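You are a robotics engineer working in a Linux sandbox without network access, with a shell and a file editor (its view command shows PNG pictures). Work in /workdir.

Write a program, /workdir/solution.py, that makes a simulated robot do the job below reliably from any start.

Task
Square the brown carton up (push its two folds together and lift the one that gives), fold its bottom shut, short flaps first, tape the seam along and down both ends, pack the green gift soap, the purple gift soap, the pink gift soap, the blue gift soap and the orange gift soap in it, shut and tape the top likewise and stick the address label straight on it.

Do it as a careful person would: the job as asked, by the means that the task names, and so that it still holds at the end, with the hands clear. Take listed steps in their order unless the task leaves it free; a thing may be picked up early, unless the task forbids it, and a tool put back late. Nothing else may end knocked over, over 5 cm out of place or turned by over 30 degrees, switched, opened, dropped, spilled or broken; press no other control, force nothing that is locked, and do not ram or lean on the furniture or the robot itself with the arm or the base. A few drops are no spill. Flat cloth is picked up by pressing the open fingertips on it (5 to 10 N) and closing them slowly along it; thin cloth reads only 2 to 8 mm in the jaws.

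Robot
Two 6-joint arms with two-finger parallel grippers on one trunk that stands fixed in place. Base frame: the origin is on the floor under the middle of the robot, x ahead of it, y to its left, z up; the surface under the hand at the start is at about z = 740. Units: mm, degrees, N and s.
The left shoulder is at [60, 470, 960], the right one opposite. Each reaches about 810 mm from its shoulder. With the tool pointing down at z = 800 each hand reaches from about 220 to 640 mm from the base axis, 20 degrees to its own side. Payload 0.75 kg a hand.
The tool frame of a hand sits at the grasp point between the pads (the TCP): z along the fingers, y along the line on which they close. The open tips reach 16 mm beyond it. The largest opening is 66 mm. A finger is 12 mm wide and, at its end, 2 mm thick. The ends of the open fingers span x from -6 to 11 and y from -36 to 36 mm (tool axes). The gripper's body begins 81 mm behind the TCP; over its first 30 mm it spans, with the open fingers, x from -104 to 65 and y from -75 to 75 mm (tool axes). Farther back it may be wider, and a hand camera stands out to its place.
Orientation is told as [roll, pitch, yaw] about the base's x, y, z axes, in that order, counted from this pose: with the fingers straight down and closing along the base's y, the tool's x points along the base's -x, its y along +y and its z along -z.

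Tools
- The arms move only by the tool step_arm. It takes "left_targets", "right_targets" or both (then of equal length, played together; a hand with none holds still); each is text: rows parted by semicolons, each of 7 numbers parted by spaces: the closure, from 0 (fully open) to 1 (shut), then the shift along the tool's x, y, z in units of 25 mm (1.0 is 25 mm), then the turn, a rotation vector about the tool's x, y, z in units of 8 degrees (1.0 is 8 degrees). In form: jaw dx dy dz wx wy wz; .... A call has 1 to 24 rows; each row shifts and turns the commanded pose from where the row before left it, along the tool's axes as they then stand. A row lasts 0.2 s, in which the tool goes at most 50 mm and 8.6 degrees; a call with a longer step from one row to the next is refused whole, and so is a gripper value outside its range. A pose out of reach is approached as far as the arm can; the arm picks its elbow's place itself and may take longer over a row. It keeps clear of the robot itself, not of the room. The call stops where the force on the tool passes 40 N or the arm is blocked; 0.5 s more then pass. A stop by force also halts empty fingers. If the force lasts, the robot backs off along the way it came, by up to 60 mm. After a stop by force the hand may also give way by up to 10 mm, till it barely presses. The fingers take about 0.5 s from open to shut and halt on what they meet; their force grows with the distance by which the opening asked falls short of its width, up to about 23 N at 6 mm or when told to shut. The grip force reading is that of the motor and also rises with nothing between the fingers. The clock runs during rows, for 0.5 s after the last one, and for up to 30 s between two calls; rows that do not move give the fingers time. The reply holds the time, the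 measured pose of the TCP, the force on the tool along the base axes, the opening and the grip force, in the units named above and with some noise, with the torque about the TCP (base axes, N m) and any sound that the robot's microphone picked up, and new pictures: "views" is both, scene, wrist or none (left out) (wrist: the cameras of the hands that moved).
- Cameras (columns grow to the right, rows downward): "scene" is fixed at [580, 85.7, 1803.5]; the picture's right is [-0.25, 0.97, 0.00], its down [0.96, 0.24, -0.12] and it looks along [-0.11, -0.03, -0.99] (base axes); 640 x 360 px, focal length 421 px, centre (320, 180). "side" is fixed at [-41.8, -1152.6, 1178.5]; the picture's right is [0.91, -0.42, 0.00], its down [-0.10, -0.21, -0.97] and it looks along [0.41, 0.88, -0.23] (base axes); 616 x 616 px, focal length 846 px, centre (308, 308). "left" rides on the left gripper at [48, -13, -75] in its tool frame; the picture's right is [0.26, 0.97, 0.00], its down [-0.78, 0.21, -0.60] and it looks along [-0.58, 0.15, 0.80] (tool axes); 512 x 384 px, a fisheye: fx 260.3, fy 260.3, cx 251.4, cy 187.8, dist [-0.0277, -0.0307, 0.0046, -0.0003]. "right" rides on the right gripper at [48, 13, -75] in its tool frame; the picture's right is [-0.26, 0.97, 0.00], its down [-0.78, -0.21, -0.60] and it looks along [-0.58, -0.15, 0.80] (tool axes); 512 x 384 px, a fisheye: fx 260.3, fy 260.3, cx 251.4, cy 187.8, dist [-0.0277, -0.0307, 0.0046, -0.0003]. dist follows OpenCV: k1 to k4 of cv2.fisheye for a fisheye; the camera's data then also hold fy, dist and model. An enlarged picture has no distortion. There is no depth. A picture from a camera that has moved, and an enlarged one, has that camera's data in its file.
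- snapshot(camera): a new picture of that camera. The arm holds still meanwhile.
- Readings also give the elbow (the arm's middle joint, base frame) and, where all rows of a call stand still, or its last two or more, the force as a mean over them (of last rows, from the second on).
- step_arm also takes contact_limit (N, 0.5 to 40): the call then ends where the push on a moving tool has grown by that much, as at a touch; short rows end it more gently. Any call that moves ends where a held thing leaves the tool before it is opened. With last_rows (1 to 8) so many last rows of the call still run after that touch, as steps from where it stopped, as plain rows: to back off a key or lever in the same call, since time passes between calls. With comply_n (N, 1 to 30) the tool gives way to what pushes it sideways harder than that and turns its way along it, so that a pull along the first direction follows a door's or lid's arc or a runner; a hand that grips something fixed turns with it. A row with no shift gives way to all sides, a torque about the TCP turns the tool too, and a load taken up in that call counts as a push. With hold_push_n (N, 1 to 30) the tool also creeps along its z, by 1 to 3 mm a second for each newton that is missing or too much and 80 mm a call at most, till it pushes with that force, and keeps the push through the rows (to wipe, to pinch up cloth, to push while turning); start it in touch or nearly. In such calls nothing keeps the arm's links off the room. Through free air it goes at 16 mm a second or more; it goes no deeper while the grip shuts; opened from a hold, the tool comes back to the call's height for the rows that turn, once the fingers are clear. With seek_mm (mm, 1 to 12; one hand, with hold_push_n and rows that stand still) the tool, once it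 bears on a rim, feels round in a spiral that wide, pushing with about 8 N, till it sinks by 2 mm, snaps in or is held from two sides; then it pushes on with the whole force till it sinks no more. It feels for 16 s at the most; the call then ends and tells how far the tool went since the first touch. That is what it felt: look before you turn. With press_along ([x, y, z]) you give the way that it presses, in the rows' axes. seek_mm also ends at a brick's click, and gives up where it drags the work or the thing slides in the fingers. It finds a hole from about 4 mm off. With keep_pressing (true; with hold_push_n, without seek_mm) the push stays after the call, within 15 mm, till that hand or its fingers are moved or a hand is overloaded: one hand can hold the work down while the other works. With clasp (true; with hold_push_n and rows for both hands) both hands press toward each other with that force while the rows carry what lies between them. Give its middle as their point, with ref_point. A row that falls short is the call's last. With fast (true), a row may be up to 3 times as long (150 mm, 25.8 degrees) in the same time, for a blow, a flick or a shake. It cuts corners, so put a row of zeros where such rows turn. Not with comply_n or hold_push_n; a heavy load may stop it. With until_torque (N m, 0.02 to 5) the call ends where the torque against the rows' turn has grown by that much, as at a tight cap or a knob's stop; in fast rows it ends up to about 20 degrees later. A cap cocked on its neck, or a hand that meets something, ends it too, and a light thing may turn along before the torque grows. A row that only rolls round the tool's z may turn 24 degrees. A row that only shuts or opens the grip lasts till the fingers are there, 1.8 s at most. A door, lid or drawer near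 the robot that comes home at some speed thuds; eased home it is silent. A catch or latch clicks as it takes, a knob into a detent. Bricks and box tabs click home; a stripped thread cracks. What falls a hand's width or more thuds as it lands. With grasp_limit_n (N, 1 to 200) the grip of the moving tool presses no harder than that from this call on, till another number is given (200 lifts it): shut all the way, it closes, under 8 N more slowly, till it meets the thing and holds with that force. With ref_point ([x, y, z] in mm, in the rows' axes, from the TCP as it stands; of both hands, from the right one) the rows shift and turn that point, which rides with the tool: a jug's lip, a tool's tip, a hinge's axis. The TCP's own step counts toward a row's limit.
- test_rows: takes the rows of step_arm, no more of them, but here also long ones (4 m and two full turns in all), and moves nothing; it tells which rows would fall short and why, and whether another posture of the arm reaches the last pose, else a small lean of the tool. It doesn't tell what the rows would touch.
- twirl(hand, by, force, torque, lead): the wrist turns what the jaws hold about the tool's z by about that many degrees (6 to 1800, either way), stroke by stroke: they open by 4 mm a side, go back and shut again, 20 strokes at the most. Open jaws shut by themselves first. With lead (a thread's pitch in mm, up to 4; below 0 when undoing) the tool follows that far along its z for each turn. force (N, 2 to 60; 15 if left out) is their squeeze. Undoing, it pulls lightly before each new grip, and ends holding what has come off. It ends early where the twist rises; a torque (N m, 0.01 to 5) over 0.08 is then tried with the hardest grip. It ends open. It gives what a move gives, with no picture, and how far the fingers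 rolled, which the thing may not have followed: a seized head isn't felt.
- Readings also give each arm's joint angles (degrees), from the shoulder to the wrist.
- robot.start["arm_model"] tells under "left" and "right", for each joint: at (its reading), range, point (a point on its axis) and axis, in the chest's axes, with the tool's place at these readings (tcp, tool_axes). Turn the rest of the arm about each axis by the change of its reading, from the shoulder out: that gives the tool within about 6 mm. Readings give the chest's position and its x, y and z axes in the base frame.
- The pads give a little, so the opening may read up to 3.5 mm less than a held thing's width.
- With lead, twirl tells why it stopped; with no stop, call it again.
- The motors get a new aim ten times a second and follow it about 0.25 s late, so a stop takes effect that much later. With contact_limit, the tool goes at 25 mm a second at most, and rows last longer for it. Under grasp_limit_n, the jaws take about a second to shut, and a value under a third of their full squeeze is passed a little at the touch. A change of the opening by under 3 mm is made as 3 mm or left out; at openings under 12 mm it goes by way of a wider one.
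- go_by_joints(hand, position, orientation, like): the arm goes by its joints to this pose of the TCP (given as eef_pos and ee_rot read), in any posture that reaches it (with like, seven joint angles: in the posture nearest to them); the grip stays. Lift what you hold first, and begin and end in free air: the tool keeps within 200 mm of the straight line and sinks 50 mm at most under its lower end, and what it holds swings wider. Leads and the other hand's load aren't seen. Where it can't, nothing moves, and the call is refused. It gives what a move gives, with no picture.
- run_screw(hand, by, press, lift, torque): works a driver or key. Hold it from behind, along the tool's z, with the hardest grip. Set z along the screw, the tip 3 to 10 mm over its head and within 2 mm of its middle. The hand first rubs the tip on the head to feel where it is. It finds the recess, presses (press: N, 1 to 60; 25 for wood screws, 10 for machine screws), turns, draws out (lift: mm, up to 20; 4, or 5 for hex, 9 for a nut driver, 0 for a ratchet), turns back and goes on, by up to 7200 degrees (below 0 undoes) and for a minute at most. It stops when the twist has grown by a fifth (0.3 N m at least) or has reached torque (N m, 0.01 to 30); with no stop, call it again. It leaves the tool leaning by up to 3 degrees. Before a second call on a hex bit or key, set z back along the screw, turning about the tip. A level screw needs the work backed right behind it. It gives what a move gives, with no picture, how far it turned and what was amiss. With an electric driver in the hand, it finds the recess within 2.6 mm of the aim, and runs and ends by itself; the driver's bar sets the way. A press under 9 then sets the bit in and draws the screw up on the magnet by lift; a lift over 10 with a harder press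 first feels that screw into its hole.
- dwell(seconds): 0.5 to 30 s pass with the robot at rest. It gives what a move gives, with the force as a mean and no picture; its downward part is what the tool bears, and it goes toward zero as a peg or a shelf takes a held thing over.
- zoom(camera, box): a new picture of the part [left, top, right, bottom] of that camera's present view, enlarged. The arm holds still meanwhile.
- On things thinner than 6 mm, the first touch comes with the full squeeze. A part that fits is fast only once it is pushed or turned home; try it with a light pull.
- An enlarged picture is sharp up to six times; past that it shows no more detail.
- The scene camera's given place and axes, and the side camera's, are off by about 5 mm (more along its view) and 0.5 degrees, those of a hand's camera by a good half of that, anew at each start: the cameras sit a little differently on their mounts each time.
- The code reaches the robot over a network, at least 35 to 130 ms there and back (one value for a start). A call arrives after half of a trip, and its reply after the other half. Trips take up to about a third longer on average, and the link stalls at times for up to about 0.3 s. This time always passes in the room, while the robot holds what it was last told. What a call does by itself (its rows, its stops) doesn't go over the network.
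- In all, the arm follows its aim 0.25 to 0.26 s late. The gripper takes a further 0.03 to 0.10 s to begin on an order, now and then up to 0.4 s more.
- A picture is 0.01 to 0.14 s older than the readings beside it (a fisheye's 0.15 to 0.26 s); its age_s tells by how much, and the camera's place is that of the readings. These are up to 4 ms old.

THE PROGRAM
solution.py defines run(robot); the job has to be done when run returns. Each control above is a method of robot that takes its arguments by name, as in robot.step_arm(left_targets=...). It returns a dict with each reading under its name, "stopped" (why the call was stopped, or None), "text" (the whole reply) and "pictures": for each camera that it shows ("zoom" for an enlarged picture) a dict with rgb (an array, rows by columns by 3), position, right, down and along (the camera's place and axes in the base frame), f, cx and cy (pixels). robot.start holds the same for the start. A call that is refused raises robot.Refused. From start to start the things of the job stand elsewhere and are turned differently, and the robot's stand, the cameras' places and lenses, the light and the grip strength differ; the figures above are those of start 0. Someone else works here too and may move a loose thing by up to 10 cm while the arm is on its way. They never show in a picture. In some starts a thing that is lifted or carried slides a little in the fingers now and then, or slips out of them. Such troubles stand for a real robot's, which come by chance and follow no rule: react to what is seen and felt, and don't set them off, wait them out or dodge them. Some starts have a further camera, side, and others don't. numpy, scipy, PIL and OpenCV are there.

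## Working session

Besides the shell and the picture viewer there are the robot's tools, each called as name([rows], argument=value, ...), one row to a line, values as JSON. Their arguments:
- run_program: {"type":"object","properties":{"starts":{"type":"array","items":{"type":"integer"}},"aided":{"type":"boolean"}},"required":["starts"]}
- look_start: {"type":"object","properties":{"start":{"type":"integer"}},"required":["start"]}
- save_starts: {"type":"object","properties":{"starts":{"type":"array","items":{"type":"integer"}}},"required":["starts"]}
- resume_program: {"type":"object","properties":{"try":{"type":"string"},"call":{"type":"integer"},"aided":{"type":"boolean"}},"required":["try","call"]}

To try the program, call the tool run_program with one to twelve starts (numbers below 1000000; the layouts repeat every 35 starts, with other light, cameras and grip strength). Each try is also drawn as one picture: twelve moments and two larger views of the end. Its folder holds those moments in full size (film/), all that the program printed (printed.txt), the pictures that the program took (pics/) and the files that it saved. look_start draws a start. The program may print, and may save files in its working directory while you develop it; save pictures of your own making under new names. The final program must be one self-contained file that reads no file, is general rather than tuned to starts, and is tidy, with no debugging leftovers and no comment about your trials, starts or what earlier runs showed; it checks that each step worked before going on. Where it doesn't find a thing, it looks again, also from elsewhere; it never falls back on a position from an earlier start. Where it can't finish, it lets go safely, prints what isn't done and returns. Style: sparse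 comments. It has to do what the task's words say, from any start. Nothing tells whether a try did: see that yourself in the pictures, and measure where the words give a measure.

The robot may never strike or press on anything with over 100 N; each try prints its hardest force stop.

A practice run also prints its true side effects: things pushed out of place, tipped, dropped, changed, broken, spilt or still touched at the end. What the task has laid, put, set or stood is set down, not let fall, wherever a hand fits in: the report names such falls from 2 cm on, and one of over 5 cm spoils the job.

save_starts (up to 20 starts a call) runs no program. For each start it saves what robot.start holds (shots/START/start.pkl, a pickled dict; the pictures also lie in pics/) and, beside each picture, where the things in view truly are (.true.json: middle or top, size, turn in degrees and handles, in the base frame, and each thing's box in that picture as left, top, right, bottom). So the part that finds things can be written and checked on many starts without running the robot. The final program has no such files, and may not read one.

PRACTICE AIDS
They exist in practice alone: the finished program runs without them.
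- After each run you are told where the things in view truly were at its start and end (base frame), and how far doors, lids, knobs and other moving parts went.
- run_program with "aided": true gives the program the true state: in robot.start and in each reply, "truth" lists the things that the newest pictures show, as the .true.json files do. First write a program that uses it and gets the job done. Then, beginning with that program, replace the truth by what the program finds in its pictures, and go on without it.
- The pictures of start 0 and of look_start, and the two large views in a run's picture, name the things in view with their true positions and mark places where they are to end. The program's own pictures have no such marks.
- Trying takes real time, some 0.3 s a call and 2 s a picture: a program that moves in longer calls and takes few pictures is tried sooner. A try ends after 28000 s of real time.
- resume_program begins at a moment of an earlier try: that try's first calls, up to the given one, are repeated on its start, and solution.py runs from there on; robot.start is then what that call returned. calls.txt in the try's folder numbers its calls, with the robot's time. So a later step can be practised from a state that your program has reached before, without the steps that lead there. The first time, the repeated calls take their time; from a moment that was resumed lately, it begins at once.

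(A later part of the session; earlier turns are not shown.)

```bash
cd /workdir; cat f/h_job.py f/i_run.py
```

```text
    # ----------------------------------------------------------------------------- turning it over

    def turn_over(self):
        if self.carton.stance == ON_FLAPS:
            self.clasp(Carton(ON_END, self.turning_place, 90), self.carton.middle - self.carton.u * 15, 0)
        self.clasp(Carton(STANDING, self.turning_place, 90), self.carton.middle - self.carton.u * 24, 90)

    def clasp(self, goal, middle, roll):
        """Roll the carton by a quarter turn between the right hand's open tips and the left hand's shut ones."""
        box = self.carton

        def pose(arm, part, gap=None, back=0):
            swing = (goal.angle - box.angle) * part
            at = middle - arm.side * box.n * (78 + back)
            way = To(at, turn(box.n, roll) @ aim(box.angle, 13), 0)
            if gap is not None:
                way = box.tumbled(box.top + (goal.top - box.top) * part, rot_z(swing) @ turn(box.n, -90 * part), gap)(way)
            if arm is self.right:
                return way
            square = box.angle + swing + 180
            return To(way.at, aim(square + np.clip(wrap(bearing(way.at - arm.shoulder) - square), -25, 25), 13), 1)

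        def carry(arm):
            steps = [(0, None)] + [(part, 22) for part in np.linspace(0, 1, 13)] + [(1, -1)]
            return [pose(arm, part, gap).pushing(7 * arm.side * heading(box.angle + (goal.angle - box.angle) * part))
                    for part, gap in steps]

        for arm in self.rig.arms:
            arm.approach(pose(arm, 0, back=40), *carry(arm), back=UP * 90)
        self.rig.move({arm: [pose(arm, 0, back=10)] for arm in self.rig.arms})
        self.rig.trim(*self.rig.arms)
        self.rig.move({arm: carry(arm)[:1] for arm in self.rig.arms}, speed=25)
        self.rig.move({arm: carry(arm)[1:] for arm in self.rig.arms}, speed=55, spin=20)
        self.rig.move({arm: [pose(arm, 1, -1, 3).pushing(ZERO), pose(arm, 1, 5, 22)] for arm in self.rig.arms}, speed=40)
        self.rig.move({arm: [pose(arm, 1, 110, 40)] for arm in self.rig.arms})
        self.look(goal, corner=4, flaps=8)

    def drag(self, place, angle):
        """Slide the open carton by its near short flap."""
        box, arm = self.carton, self.left
        goal = box.moved(place, angle)
        if norm(goal.top - box.top) < 12 and abs(goal.angle - box.angle) < 5:
            return
        arm.tip = ZERO
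        way = [To(box.at(LONG, 0, 36) * (1 - t) + goal.at(LONG, 0, 36) * t,
                  aim(box.angle + (goal.angle - box.angle) * t + 180, 80)) for t in np.linspace(0, 1, 7)]
        arm.approach(way[0].by(UP * 75).shut(.35), *way, back=UP * 20)
        arm.go(way[0])
        arm.grip(1, rows=4, grasp_limit_n=200)
        if not 1 < arm.gap < 8:
            raise Trouble("the flap is not in the jaws")
        arm.move(*way[1:], speed=50, spin=15)
        self.rig.follow({arm: way[-1:]}, tolerance=2.5)
        arm.move(To(jaw=.35, push=ZERO), To(), To())
        arm.shift(UP * 80)
        arm.empty()
        self.look(goal, flaps=10)

    def splay(self):
        """Break in the creases of the long flaps, which are too stiff to fold without shifting the carton."""
        box = self.carton

        def pose(arm, stage, length=44):
            out = np.interp(stage, range(4), (0, 62, -20, 10) if arm is self.left else (0, 58, 30, 30))
            swing = turn(box.u, -arm.side * out)
            return To(box.at(75, -arm.side * SHORT, -2) + swing @ UP * length, swing @ aim(box.angle - 90, 88))

        def bend(first, last):
            self.rig.move({arm: [pose(arm, stage) for stage in np.linspace(first, last, 9)[1:]]
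                           for arm in self.rig.arms}, spin=20)

        for arm in self.rig.arms:
            arm.tip = ZERO
            arm.approach(pose(arm, 0, 115).shut(.3), *(pose(arm, stage / 2) for stage in range(5)), back=UP * 20)
        self.rig.move({arm: [pose(arm, 0)] for arm in self.rig.arms})
        self.rig.trim(*self.rig.arms)
        self.rig.move({arm: [To(jaw=1)] * 4 for arm in self.rig.arms}, grasp_limit_n=200)
        if not all(1 < arm.gap < 8 for arm in self.rig.arms):
            raise Trouble("a flap is not in the jaws")
        for stage in range(3):
            bend(stage, stage + 1)
            self.rig.wait(2 if stage < 2 else .5)
        self.rig.move({arm: [To(jaw=.45)] * 3 + [pose(arm, 3, 115)] for arm in self.rig.arms})
        for arm in self.rig.arms:
            arm.shift(UP * 40)
            arm.empty()
        self.look(box.folded(0, 0, -10, -32), flaps=(8, 8, 20, 20))

    # ------------------------------------------------------------------------------------- packing

    def pack(self, colour):
        box, arm = self.carton, self.left
        along, lean, rise = SLOTS[colour]
        soap = self.find_soap(colour)
        arm.tip = ZERO

        def above(z, dip=75):
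            return To(level(box.at(along, -22, 0), z), turn(box.n, lean) @ aim(box.angle + 180, dip))

        way = [above(955, 60), above(892, 73), above(830 + rise)]
        grip, dip = self.soap_grip(soap, way)
        arm.approach(grip.by(UP * 85), grip, grip.by(UP * 175), *way, back=UP * 30)
        self.eye.glance(arm)
        arm.go(grip.by(UP * 35))
        arm.go(grip, speed=50)
        arm.grip(1, rows=6, grasp_limit_n=12)
        if not 43 < arm.gap < 55:
            raise Trouble(f"the {colour} soap is not in the jaws")
        arm.load = .11
        arm.move(grip.by(UP * 45).shut(), grip.by(UP * 175).shut(), way[0], speed=150)
        self.rig.trim(arm)
        self.eye.glance(arm)
        arm.move(*way[1:])
        arm.move(above(753 + rise + 29 * cos(lean) + 25 * sin(abs(lean)) + 39 * sin(75 - dip)), speed=50)
        if not 43 < arm.gap < 55:
            raise Trouble(f"the {colour} soap slipped")
        arm.grip(.11)
        arm.empty()
        arm.tip = ZERO
        arm.move(To(arm.goal.at - arm.rot[:, 2] * 20), *way[1::-1])
        self.eye.glance(arm)
        arm.empty()
        self.look(flaps=8)

    def find_soap(self, colour):
        """The soap that lies nearest to where this one was seen last."""
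        def finder(picture):
            others = [soap.middle for name, soap in self.soaps.items() if name != colour]
            soaps = [soap for soap in find_soaps(picture, near, 150)
                     if all(norm(soap.middle - other) > 12 for other in others)]
            return min(soaps, key=lambda soap: norm(soap.middle - near), default=None)

        near = self.soaps[colour].middle
        self.rig.tuck()
        self.soaps[colour] = self.eye.find(f"the {colour} soap", finder, near, 320)
        return self.soaps[colour]

    def soap_grip(self, soap, way):
        """The most upright grip across the soap that the arm can reach and carry on from."""
        def pose(azimuth, dip, side):
            return To(soap.at(0, 0, -2), aim(azimuth, dip) @ turn(vec(1, 0, 0), side), 0)

        def cost(choice):
            grip = pose(*choice)
            return 10 * max(norm(arm.wrist(grip)) - REACH, 0) - choice[1] + 2 * abs(choice[2]) + 15 * grip.rot[1, 2]

        arm = self.left
        for choice in sorted(product((soap.angle, soap.angle + 180), (75, 68, 62, 56), (0, 8, -8, 15, -15, 22, -22)),
                             key=cost):
            grip = pose(*choice)
            if any(least > 8 for least, _ in arm.postures([grip.by(UP * 115), grip, grip.by(UP * 175), *way])):
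                return grip, choice[1]
        raise Trouble("a soap is out of reach")

    # ---------------------------------------------------------------------------- folding the top

    def fold_top(self):
        self.hold_top_short()
        self.fold_first_long()
        self.fold_last_long()

    def on_short_flap(self, arm, angle, across, roll=0):
        box, inward = self.carton, arm.side * self.carton.u
        length = np.interp(angle, (40, 98), (48, 58 if arm is self.right else 38))
        at = (box.at(-arm.side * LONG, across, -6)
              + flap_point(inward, max(angle, 0), length, np.interp(angle, (-20, 0, 90), (25, 8, 2))))
        if arm is self.left:
            return To(at, aim(box.angle - 90, 40, roll), 0)
        return To(at, frame(tan(15) * box.n + tan(np.interp(angle, (0, 80), (3, 8))) * inward - UP, box.u), 1)

    def hold_top_short(self):
        """The soaps stop the short flaps at level, so they have to be held; the left hand is astride a long flap."""
        self.left.tip, pose, sides = vec(0, -33, 16), self.on_short_flap, ((self.left, 44), (self.right, 25))
        for arm, across in sides:
            arm.approach(pose(arm, -20, across), *(pose(arm, angle, across) for angle in (0, 50, 98)),
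                         pose(arm, 98, -30, 40), back=UP * 80)
        self.rig.follow({arm: [pose(arm, angle, across) for angle in np.linspace(0, 98, 7)] for arm, across in sides})
        self.right.move(pose(self.right, 93, 25).pushing(ZERO), pose(self.right, 93, -20),
                        pose(self.right, 102, -20).pushing(-15 * UP))

    def fold_first_long(self):
        """Slide the left hand inward: its outer finger takes the long flap down over the short ones."""
        box, arm = self.carton, self.left

        def over(angle):
            up = 62 * cos(angle)
            roll = 90 - acos(min((up + 2) / 50.6, .9))
            return To(box.at(74 - 42 * sin(roll), 74 - 62 * sin(angle), up), aim(box.angle - 90, 40, roll))

        self.rig.follow({arm: [self.on_short_flap(arm, 95, *place) for place in (
            (46, 25), (46, 50), (40, 65), (25, 65), (10, 65), (-3, 65))]}, tolerance=6, tries=2)
        arm.tip = vec(0, 33, 16)
        self.rig.follow({arm: [over(angle) for angle in (50, 60, 70, 80, 89)]}, tolerance=6, tries=2)
        arm.move(To(rot=aim(box.angle - 90, 40, -20), push=-5 * UP), To(box.at(45, 42, 2)), speed=60)
        arm.empty()
        start = arm.goal.at
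        arm.move(*(To(start + (box.at(45, 42, 0) - start) * t, jaw=t) for t in np.linspace(0, 1, 7)[1:]))
        arm.move(To(rot=aim(box.angle - 90, 45), push=-16 * UP))

    def fold_last_long(self):
        box, arm = self.carton, self.right

        def pose(angle, off=3):
            at = box.at(45, -77, -2) + flap_point(box.n, angle, np.interp(angle, (30, 85), (60, 48)), off)
            return To(at, aim(box.angle + 30, 38), 1)

        arm.shift(UP * 20, UP * 100)
        arm.approach(pose(-32, 20), pose(85), back=UP * 80 - box.u * 20)
        self.rig.follow({arm: [pose(angle) for angle in (-30, -15, 0, 15, 30, 45, 60, 75, 86)]}, tolerance=6)
        self.rig.wait(5)
        self.rig.move({self.left: [To(box.at(55, 55, 30), push=ZERO), To(box.at(60, 70, 70)), To(), To(box.at(90, 70, 105))],
                       arm: [pose(angle).pushing(ZERO) for angle in (80, 60, 40)]
                       + [pose(40).by(UP * 55 - (box.n + box.u) * 40)]})
        if self.look(box.folded(70, 70, 50, 50), flaps=(15, 15, 25, 25)).flaps[2:].min() < 33:
            raise Trouble("a long flap stands up")

    # ----------------------------------------------------------------------------------- labelling

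    def stick_label(self):
        self.take_label()
        self.lay_label()
        self.press_label()

    def take_label(self):
        """Pinch the corner that juts out over the feeder, and peel the label off."""
        label, arm = self.find_label(self.label.middle, 120), self.right
        arm.tip = ZERO
        grip = To(label.at(*LABEL_GRIP, 2), frame(aim(label.angle + 75, 14)[:, 2], UP), .65)
        arm.approach(grip.by(-50 * grip.rot[:, 2]), grip, back=UP * 130)
        arm.go(grip, speed=40)
        arm.grip(1, rows=5, grasp_limit_n=200)
        arm.shift(UP * 20, UP * 50 - heading(label.angle) * 10, speed=30)
        arm.held = np.array([(label.at(a, b) - grip.at) @ grip.rot for a in (-57, 57) for b in (-38, 38)])
        arm.shift(UP * 100)
        self.eye.glance(arm)

    def lay_label(self):
        """Lay it beside the seam, far end first, and hold that end down while the jaws let go."""
        box, arm, other = self.carton, self.right, self.left
        at = Thing(box.at(0, LABEL_ACROSS, 14), box.angle - 90).at(*LABEL_GRIP)
        laid = To(at, turn(box.n, -10) @ frame(aim(box.angle - 15, 14)[:, 2], UP))
        pin = To(box.at(-25, LABEL_ACROSS, 0), aim(bearing(box.top - other.shoulder) - 4, 46), 1)
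        other.travel(pin.by(UP * 90 + box.n * 70), pin)
        arm.approach(laid.by(UP * 35), laid, back=UP * 95)
        self.eye.close_up(box.top, 300)
        arm.go(laid.by(UP * 14), laid, speed=30)
        other.go(pin.by(UP * 30))
        other.move(pin.pushing(-8 * UP), speed=30)
        arm.grip(.85)
        arm.shift(-36 * box.n, speed=25)
        arm.shift(UP * 110)
        other.shift(UP * 40, UP * 50 + box.n * 70)
        arm.empty()
        self.look()

    def press_label(self):
        box, arm = self.carton, self.right
        label = self.find_label(box.at(0, LABEL_ACROSS, 1), 70, box.angle - 90)
        dabs = [To(label.at(along, across), aim(box.angle, 72), 1) for along, across in (
            (0, 0), (0, 26), (-44, 26), (-44, 0), (-44, -24), (0, -24), (44, -24), (44, 0), (44, 26))]
        arm.approach(dabs[0].by(UP * 15), *dabs, back=UP * 90)
        for dab in dabs:
            arm.move(dab.by(UP * 10), dab.pushing(-7 * UP), To(), dab.by(UP * 10).pushing(ZERO), speed=50)
        arm.shift(UP * 90)
        self.look()


def flap_point(inward, angle, length, off):
    """From a flap's hinge to a point `off` outside its face, when it is folded in by `angle`."""
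    return length * (inward * sin(angle) + UP * cos(angle)) + off * (UP * sin(angle) - inward * cos(angle))


COCK = 12
GUN_IN_HAND = np.array([(sin(35), 0, cos(35)), (0, -1, 0), (cos(35), 0, -sin(35))]).T
ROLLER = vec(118, 28, 162)
GUN_CARRY = vec(10, 0, 90, 0, 60, -60)


SLOTS = dict(zip(WRAPPERS, ((-52, -20, 0), (52, 20, 0), (0, 0, 0), (-50, -18, 30), (50, 18, 30))))
LABEL_GRIP, LABEL_ACROSS = (-49, -24), -32


def run(robot):
    job = Job(robot)
    for name, step in job.steps():
        step()
```

```bash
cd /workdir; cat f/c_pic.py f/d_fit.py f/e_see.py
```

```text
# ---------------------------------------------------------------------------------------- pictures

class Picture:
    def __init__(self, data, error=np.zeros(6)):
        self.rgb = np.asarray(data["rgb"])
        self.place = vec(*data["position"]) + error[:3]
        self.axes = np.array([data[name] for name in ("right", "down", "along")], float) @ turn(error[3:]).T
        self.focal, self.centre = data["f"], vec(data["cx"], data["cy"])

    def pixel(self, points):
        local = (points - self.place) @ self.axes.T
        return self.centre + self.focal * local[..., :2] / local[..., 2:]

    def scale(self, point):
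        """Pixels to the millimetre."""
        return self.focal / ((point - self.place) @ self.axes[2])

    def point(self, pixels, z):
        rays = (pixels - self.centre) / self.focal @ self.axes[:2] + self.axes[2]
        return self.place + rays * (z - self.place[2]) / rays[..., 2:]

    def colours(self, points):
        return cv2.remap(self.rgb, self.pixel(points).astype(np.float32), None, cv2.INTER_LINEAR).astype(np.float32)


def grid(centre, angle, half_length, half_width, step):
    """Level points round `centre`: rows follow each other along `angle`, columns to the left of it."""
    along, across = (np.arange(-half, half + step / 2, step)[:, None] for half in (half_length, half_width))
    return centre + (along * heading(angle))[:, None] + across * heading(angle + 90)


def polygon(corners, shape):
    mask = np.zeros(shape, np.uint8)
    cv2.fillConvexPoly(mask, cv2.convexHull(np.round(corners * 16).astype(np.int32)), 255, cv2.LINE_AA, 4)
    return mask.astype(np.float32) / 255


class Eye:
    """The scene camera. It is tied to the arms by the fingertips that it has seen."""

    SPREAD = np.r_[[6] * 3, [.5] * 3, [1.3, .4, .4, 3, 1.7, 3] * 2]
    SHOWN = ((67, 51, 69, -72, 81, 73), (76, 47, 87, -99, 52, 85), (61, 42, 98, 26, -32, 27),
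             (41, 58, 64, -102, -71, 18), (29, 35, 101, -81, -53, 47))

    def __init__(self, rig):
        self.rig, self.error = rig, np.zeros(6)
        self.whole = rig.robot.start["pictures"]["scene"]
        self.sights = []

    def overview(self):
        return Picture(self.rig.call("snapshot", camera="scene")["pictures"]["scene"], self.error)

    def zoom(self, point, span):
        whole = Picture(self.whole, self.error)
        size = vec(*whole.rgb.shape[1::-1])
        half = size / 2 * min(span * whole.scale(point) / size[1], 1)
        middle = np.clip(whole.pixel(point), half, size - half)
        box = [int(value) for value in (*middle - half, *middle + half)]
        return self.rig.call("zoom", camera="scene", box=box)["pictures"]["zoom"]

    def close_up(self, point, span):
        return Picture(self.zoom(point, span), self.error)

    def glance(self, arm):
        """A picture of what lies before a hand's fingers."""
        data = self.rig.call("zoom", camera=arm.name, box=[76, 30, 436, 300])["pictures"]["zoom"]
        (tcp, rot, _), (read_tcp, read_rot, _) = arm.forward(arm.q), arm.forward(arm.q - arm.zero)
        place, twist = vec(*data["position"]), rot @ read_rot.T
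        return Picture(data, np.r_[tcp + twist @ (place - read_tcp) - place, turn_between(np.eye(3), twist)])

    def from_hand(self, point):
        arm = min(self.rig.arms, key=lambda arm: norm(point - arm.shoulder) + 1000 * arm.busy)
        rot = aim(bearing(point - arm.shoulder), 86)
        arm.empty()
        arm.travel(To(point + rot @ vec(130, 0, -160), rot, 0))
        arm.grip(0, rows=1)
        picture = self.glance(arm)
        self.rig.tuck(arm)
        return picture

    def find(self, name, finder, point, span):
        """What `finder` makes of a picture of a place; failing that, of a wider one, then of one from a hand."""
        for view in (lambda: self.close_up(point, span), lambda: self.close_up(point, 1.5 * span),
                     lambda: self.from_hand(point)):
            found = finder(view())
            if found:
                return found
        raise Trouble(f"{name} was not found")

    def survey(self):
        for arm in self.rig.arms:
            seen = sum(self.show(arm, q) for q in self.SHOWN)
            self.rig.tuck(arm)
            if seen < 3:
                raise Trouble(f"the scene camera did not see the {arm.name} fingers")

    def show(self, arm, q):
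        arm.row = arm.row._replace(jaw=0)
        arm.glide(arm.route(vec(*q)))
        arm.grip(0, rows=1)
        data = self.zoom(arm.at, 190)
        pixels = find_fingertips(Picture(data, self.error), *arm.forward(arm.q)[:2])
        if pixels is not None:
            self.sights.append((arm, arm.q, data, pixels))
            self.refit()
        return pixels is not None

    def refit(self):
        def misfit(errors):
            self.error, self.rig.left.zero, self.rig.right.zero = np.split(errors * self.SPREAD, 3)
            misses = []
            for arm, q, data, pixels in self.sights:
                tcp, rot, _ = arm.forward(q)
                picture = Picture(data, self.error)
                first, second = (picture.pixel(tcp + OPEN_TIPS @ rot.T) - pixels) / picture.scale(tcp)
                misses += [*(first + second) / 2, *(first - second)]
            return np.r_[errors, 2.5 * np.arcsinh(np.array(misses) / 2.5)]

        misfit(least_squares(misfit, np.zeros(18)).x)


OPEN_TIPS = np.array([(2.7, -34, 13.3), (2.7, 34, 13.3)])


def find_fingertips(picture, tcp, rot):
    """The pixels of the open fingers' two tips, dark against wood or card."""
    scale = picture.scale(tcp)
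    half, span, play = (int(mm * scale) for mm in (30, 45, 4))
    warmth = picture.rgb @ np.float32([1, 0, -.8])
    places, matches = picture.pixel(tcp + OPEN_TIPS @ rot.T), []
    for side, tip, place in zip((-1, 1), OPEN_TIPS, places):
        def finger(length, grow):
            sections = ((grow, 5, -1, 1), (-length, 5 + .35 * length, .07 * length - 1, .48 * length + 1))
            corners = [(a * (x + grow), side * y, z) for z, x, inside, outside in sections
                       for a in (-1, 1) for y in (inside - grow, outside + grow)]
            return polygon(picture.pixel(tcp + (tip + corners) @ rot.T) - place + half, (2 * half + 1,) * 2)

        inner, outer = finger(16, 0), finger(16, 3) * (1 - finger(40, 0))
        patch = cv2.getRectSubPix(warmth, (2 * (half + span) + 1,) * 2, tuple(place))
        low, high = np.percentile(patch, [3, 80])
        behind = np.clip((patch - low) / (high - low) * 4 - 1.5, 0, 1).astype(np.float32)
        matches.append(cv2.matchTemplate(behind, outer / outer.sum() - inner / inner.sum(), cv2.TM_CCORR))
    both = sum(cv2.dilate(match, np.ones((2 * play + 1,) * 2)) for match in matches)
    near = polygon(cv2.minMaxLoc(both)[3] + (play + 1) * vec((-1, -1), (-1, 1), (1, -1), (1, 1)), both.shape)
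    peaks = [cv2.minMaxLoc(match * near) for match in matches]
    if min(peak[1] for peak in peaks) > .55:
        return places + np.array([peak[3] for peak in peaks]) - span


# --------------------------------------------------------------------------- shapes seen in pictures

class Edges:
    """How strongly, and which way, edges run in a picture; shapes made of quadrangles are fitted to it."""

    def __init__(self, picture, near):
        self.picture, self.scale = picture, picture.scale(near)
        tones = np.log(cv2.GaussianBlur(picture.rgb.astype(np.float32), (0, 0), max(.7 * self.scale, .7)) + 12)
        tones += 1.5 * (tones - tones.mean(axis=2, keepdims=True))
        down, right = np.gradient(tones, axis=(0, 1))
        strength = (right ** 2 + down ** 2).sum(axis=2)
        field = np.dstack([(down ** 2 - right ** 2).sum(axis=2), -2 * (right * down).sum(axis=2)])
        self.field = field / (strength + 8 * np.median(strength))[..., None]

    def visible(self, quads):
        """Sample places on the edges that nothing hides: the corners between which they lie, and where."""
        corners = quads.reshape(-1, 3)
        ends = np.roll(np.arange(len(corners)).reshape(-1, 4), -1, axis=1).ravel()
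        counts = (norm(corners[ends] - corners, axis=1) / 8).astype(int) + 1
        first = np.repeat(np.arange(len(corners)), counts)
        part = np.concatenate([(np.arange(count) + .5) / count for count in counts])[:, None]
        points = corners[first] + (corners[ends[first]] - corners[first]) * part
        rays = self.picture.place - points
        rays /= norm(rays, axis=1, keepdims=True)
        seen = ~np.tril(norm(points[:, None] - points, axis=2) < 3.5, -1).any(axis=1)
        for origin, one, _, other in quads:
            sides = np.broadcast_to(np.column_stack([one - origin, other - origin]), (len(points), 3, 2))
            hit = np.linalg.solve(np.dstack([sides, 1e-6 - rays]), (points - origin)[..., None])[..., 0]
            seen &= (np.abs(hit[:, :2] - .5).max(axis=1) > .495) | (hit[:, 2] < 2.5)
        return first[seen], ends[first][seen], part[seen]

    def scores(self, quads, samples, field):
        first, second, part = samples
        pixels = self.picture.pixel(quads.reshape(len(quads), -1, 3)).astype(np.float32)
        x, y = (pixels[:, second] - pixels[:, first]).transpose(2, 0, 1)
        found = cv2.remap(field, pixels[:, first] + np.dstack([x, y]) * part.astype(np.float32), None, cv2.INTER_LINEAR)
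        return ((x * x - y * y) * found[..., 0] + 2 * x * y * found[..., 1]) / (x * x + y * y + 4)

    def fit(self, shape, guess, span, lever):
        """The state within `span` of `guess` in which `shape` fits best, and how well (up to 1).

        `lever` tells how many millimetres the edges move for each unit of the state.
        """
        random = np.random.default_rng(0)
        count = int(np.clip(np.prod(np.maximum(span * lever / 2.5, 1)[:4]), 300, 40000))
        states, best = guess + span * random.uniform(-1, 1, (count, len(guess))), guess
        for blur in (5, 4, 3, 3, 2, 2, 1.5, 1.5, 1, 1, 1, 1):
            samples = self.visible(shape(best[None])[0])
            field = cv2.GaussianBlur(self.field, (0, 0), blur * self.scale)
            scores = np.concatenate([self.scores(shape(some), samples, field).mean(axis=1)
                                     for some in np.array_split(states, len(states) // 300)])
            order = np.argsort(-scores * (1 - .1 * (((states - guess) / (span + 1e-6)) ** 2).mean(axis=1)))
            elite, best = states[order[:10 + int(10 * blur)]], states[order[:4]].mean(axis=0)
            best = best if blur < 2 else elite[0]
            steps = random.normal(size=(500, len(guess))) * random.uniform(0, blur, (500, 1)) / lever
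            states = np.vstack([elite, np.clip(np.resize(elite, steps.shape) + steps, guess - span, guess + span)])
        return best, scores[order[0]]


def placed(points, states):
    """Points of a shape in the base frame, for states that begin with x, y and a turn."""
    x, y, angle = states[:, :3, None, None].transpose(1, 0, 2, 3)
    along, across, z = np.moveaxis(points, -1, 0)
    return np.stack([x + along * cos(angle) - across * sin(angle), y + along * sin(angle) + across * cos(angle),
                     z + 0 * x], axis=-1)


def block(length, width, bottom, top):
    """The shape of a block's top and sides; with no height, of a sheet."""
    ring = np.array([(-1, -1), (1, -1), (1, 1), (-1, 1)]) * vec(length, width) / 2
    quads = [[(*corner, top) for corner in ring]]
    if top > bottom:
        quads += [[(*a, bottom), (*b, bottom), (*b, top), (*a, top)] for a, b in zip(ring, np.roll(ring, -1, axis=0))]
    return lambda states: placed(np.array(quads), states)


LYING, ON_FLAPS, ON_END, STANDING = "lying", "on its flaps", "on its end", "standing"
LONG, SHORT, DEEP, FLAP = 111.5, 76.5, 48, 75


class Carton:
    """Where the carton is and how it is folded. On the table, `u` runs along it and `n` across it.

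    Its state is x, y, the bearing of n, the angle between its walls, and how far the upper flaps at
    +u, -u, +n and -n are folded in. A lying carton is placed by the middle of its lowest wall.
    """

    LEVER = vec(1, 1, 2, 1.8, 1, 1, 1, 1)

    def __init__(self, stance, place, angle, corner=90, flaps=(0, 0, 0, 0)):
        self.stance, self.angle, self.corner, self.flaps = stance, angle, corner, vec(*flaps)
        self.state = vec(place[0], place[1], angle, corner, *flaps)
        self.n, self.u = heading(angle), heading(angle + 90)
        self.height = {LYING: 0, ON_FLAPS: 2 * DEEP + FLAP - 2, ON_END: 2 * LONG, STANDING: 2 * DEEP - 1}[stance]
        self.top = level(place, TABLE + self.height)
        self.corners = self.panels(self.state[None]).reshape(-1, 3)
        self.middle = self.corners.reshape(4, 12, 3)[:, :4].mean(axis=(0, 1))

    def at(self, along, across, up):
        return self.top + self.u * along + self.n * across + UP * up

    def moved(self, place, angle):
        return Carton(self.stance, place, angle, self.corner, self.flaps)

    def folded(self, *flaps):
        return Carton(self.stance, self.top, self.angle, self.corner, flaps)

    def panels(self, states):
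        count, quads = len(states), []
        lower = np.full(count, 0 if self.stance in (LYING, ON_FLAPS) else 90)
        for upper, (out, depth, half, hinge) in zip(states[:, 4:].T, (
                (vec(1, 0, 0), LONG, SHORT, DEEP - 5), (vec(-1, 0, 0), LONG, SHORT, DEEP - 5),
                (vec(0, 1, 0), SHORT, LONG, DEEP - 1), (vec(0, -1, 0), SHORT, LONG, DEEP - 1))):
            side, foot = np.cross(UP, out), np.tile(out * (depth - 1), (count, 1))
            quads.append([foot + side * a * (half - 1) + UP * b * hinge for a, b in ((-1, -1), (1, -1), (1, 1), (-1, 1))])
            for way, angle in ((UP, upper[:, None]), (-UP, lower[:, None])):
                root, flap = foot + way * hinge, FLAP * (way * cos(angle) - out * sin(angle))
                quads.append([root + side * a * (half - 4) + b * flap for a, b in ((-1, 0), (1, 0), (1, 1), (-1, 1))])
        u, n, h = np.array(quads).transpose(3, 2, 0, 1)
        corner = states[:, 3, None, None]
        if self.stance == LYING:
            n = n + SHORT - 1
            points = h, u - n * cos(corner), TABLE + 3 + n * sin(corner) + np.minimum(n, 4) * cos(corner)
        elif self.stance == ON_END:
            points = n, -h, TABLE + LONG + u
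        else:
            points = n * sin(corner), u - n * cos(corner), self.top[2] - DEEP + 1 + h
        return placed(np.stack(points, axis=-1), states)

    def tumbled(self, place, rot, gap):
        """A function that takes a pose along as the carton is turned by `rot` and held `gap` above `place`."""
        middle = level(place, TABLE + gap - ((self.corners - self.middle) @ rot.T)[:, 2].min())
        return lambda pose: pose._replace(at=middle + rot @ (pose.at - self.middle), rot=rot @ pose.rot)

    def roof(self, points):
        """How high a travelling hand must stay over these places."""
        local, corners = ((p - self.top) @ np.array([self.u, self.n]).T for p in (points, self.corners))
        outside = np.maximum(corners.min(axis=0) - local, local - corners.max(axis=0)).max(axis=1)
        return np.where(outside < 35, self.corners[:, 2].max() + 22, 0)

    def fitted(self, edges, shift, swing, corner=0, flaps=0):
        span = np.r_[shift, shift, swing, corner, np.ones(4) * flaps]
        state, score = edges.fit(self.panels, self.state, span, self.LEVER)
        return Carton(self.stance, state, state[2], state[3], state[4:]), score


# ------------------------------------------------------------------------------ things on the table

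LABEL_TOP, HANDLE_HEIGHT, HUB_TOP, SOAP_TOP = 824, 778, 807, 779
WRAPPERS = {"green": 85, "purple": 295, "pink": 345, "blue": 220, "orange": 22}


def mean_over(image, step, angle, along, across):
    """At each cell of a grid, the image's mean over a turned rectangle that is given from that cell."""
    half = int(norm([np.abs(along).max(), np.abs(across).max()]) / step) + 1
    corners = np.array([rot_z(angle) @ vec(a, b, 0) for a in along for b in across])[:, 1::-1]
    kernel = polygon(corners / step + half, (2 * half + 1,) * 2)
    return cv2.filter2D(image, -1, kernel / kernel.sum())


def lighter_than_around(image, step, angle, parts, length, width):
    around = [mean_over(image, step, angle, along, across) for s in (-1, 1) for along, across in (
        (s * vec(length / 2 + 3, length / 2 + 10), vec(-.4, .4) * width),
        (vec(-.45, .45) * length, s * vec(width / 2 + 3, width / 2 + 10)))]
    inside = [mean_over(image, step, angle, vec(*part), vec(-.4, .4) * width) for part in parts]
    return np.min(inside, axis=0) - np.mean(around, axis=0) - np.std(around, axis=0)


def refined(picture, thing, shape, shift=8, swing=10):
    guess = vec(*thing.middle[:2], thing.angle)
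    state, score = Edges(picture, thing.middle).fit(shape, guess, vec(shift, shift, swing), vec(1, 1, .7))
    return Thing(level(state, thing.middle[2]), state[2]) if score > .25 else None


def find_label(picture, near, span, angle=0):
    """The white label, with its length within 20 degrees of `angle`."""
    points, angles = grid(near, 0, span, span, 3), angle + np.arange(-20, 21, 5)
    white = np.log(picture.colours(points)[..., 2] + 30)
    contrast = np.array([lighter_than_around(white, 3, a, ((-50, 0), (0, 50)), 114, 76) for a in angles])
    which, *cell = np.unravel_index(contrast.argmax(), contrast.shape)
    if contrast.max() > .15:
        return refined(picture, Thing(points[tuple(cell)], angles[which]), block(114, 76, near[2], near[2]))


def find_gun(picture, near):
    """The lying tape gun: the middle of its red handle, and the way from there along it to the roller."""
    points = grid(level(near, HANDLE_HEIGHT), 0, 280, 200, 2)
    red, green, blue = picture.colours(points).transpose(2, 0, 1)
    mask = ((green < .6 * red) & (green - blue < .22 * (red - blue)) & (red > 35)).astype(np.uint8)
    mask = cv2.morphologyEx(cv2.morphologyEx(mask, cv2.MORPH_CLOSE, np.ones((2, 2))), cv2.MORPH_OPEN, np.ones((3, 3)))
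    handles, hubs = [], []
    for contour in cv2.findContours(mask, cv2.RETR_EXTERNAL, cv2.CHAIN_APPROX_SIMPLE)[0]:
        (column, row), sides, _ = cv2.minAreaRect(contour)
        middle, (width, length) = points[0, 0] + 2 * vec(row, column, 0), 2 * np.sort(sides)
        if 105 < length < 165 and 14 < width < 52:
            handles.append(middle)
        elif 58 < width and length < 88:
            hubs.append(picture.point(picture.pixel(middle), HUB_TOP))
    for handle, hub in product(handles, hubs):
        if 108 < norm((hub - handle)[:2]) < 145:
            gun = Thing(handle, bearing(hub - handle) - atan(29, 122))
            return refined(picture, gun, block(129, 21, HANDLE_HEIGHT - 15, HANDLE_HEIGHT + 15), 6, 2)


def find_soaps(picture, near, span):
    """Soaps, by their two bare ends, which are lighter than what lies round them."""
    points, angles = grid(level(near, SOAP_TOP), 0, span, span, 3), np.arange(0, 180, 7.5)
    light = np.log(picture.colours(points)[..., 1] + 20)
    contrast = np.array([lighter_than_around(light, 3, a, ((-36, -26), (26, 36)), 78, 50) for a in angles])
    soaps = []
    while contrast.max() > .25:
        which, *cell = np.unravel_index(contrast.argmax(), contrast.shape)
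        soap = Thing(points[tuple(cell)], angles[which])
        contrast[:, norm(points - soap.middle, axis=2) < 50] = 0
        soaps.append(refined(picture, soap, block(77, 49, SOAP_TOP - 28, SOAP_TOP - 1)))
    return [soap for soap in soaps if soap]


def likeness(picture, soap):
    """How much of each wrapper's hue the soap's band shows; glare makes all of them small."""
    rgb = picture.colours(grid(soap.middle, soap.angle, 19, 20, 2))
    hue, saturation, _ = cv2.cvtColor(rgb, cv2.COLOR_RGB2HSV).reshape(-1, 3).T
    return np.array([np.mean(saturation * np.exp(-(wrap(hue - other) / 30) ** 2)) for other in WRAPPERS.values()])


def find_bounds(picture, carton):
    """How far ahead the table begins, and the foot of the card that stands behind the carton."""
    middle = level(vec(470, carton.at(-75, 0, 0)[1]), TABLE)
    points = grid(middle, 0, 300, 420, 2)
    red, _, blue = cv2.blur(picture.colours(points), (7, 3)).transpose(2, 0, 1)
    x, on_carton = points[:, 0, 0], norm(points - carton.top, axis=2) < 80
    warm = red - blue > .72 * np.median((red - blue)[on_carton])
    grey = 1 - blue / (red + 1) < .72 * np.median((1 - blue / (red + 1))[on_carton])
    grey &= (x > carton.top[0] + 60)[:, None]
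    grey[-1] = True
    foot, beside = x[grey.argmax(axis=0)][130:-130], points[0, 130:-130, 1] - middle[1]
    lines = np.array(list(product(x, np.arange(-15, 16))))
    near = np.maximum(4 - np.abs(lines[:, :1] - tan(lines[:, 1:]) * beside - foot), 0)
    ahead, angle = lines[(near * (foot < x[-1])).sum(axis=1).argmax()]
    return np.median(x[warm.argmax(axis=0)]), Thing(vec(ahead, middle[1], TABLE), angle)
```

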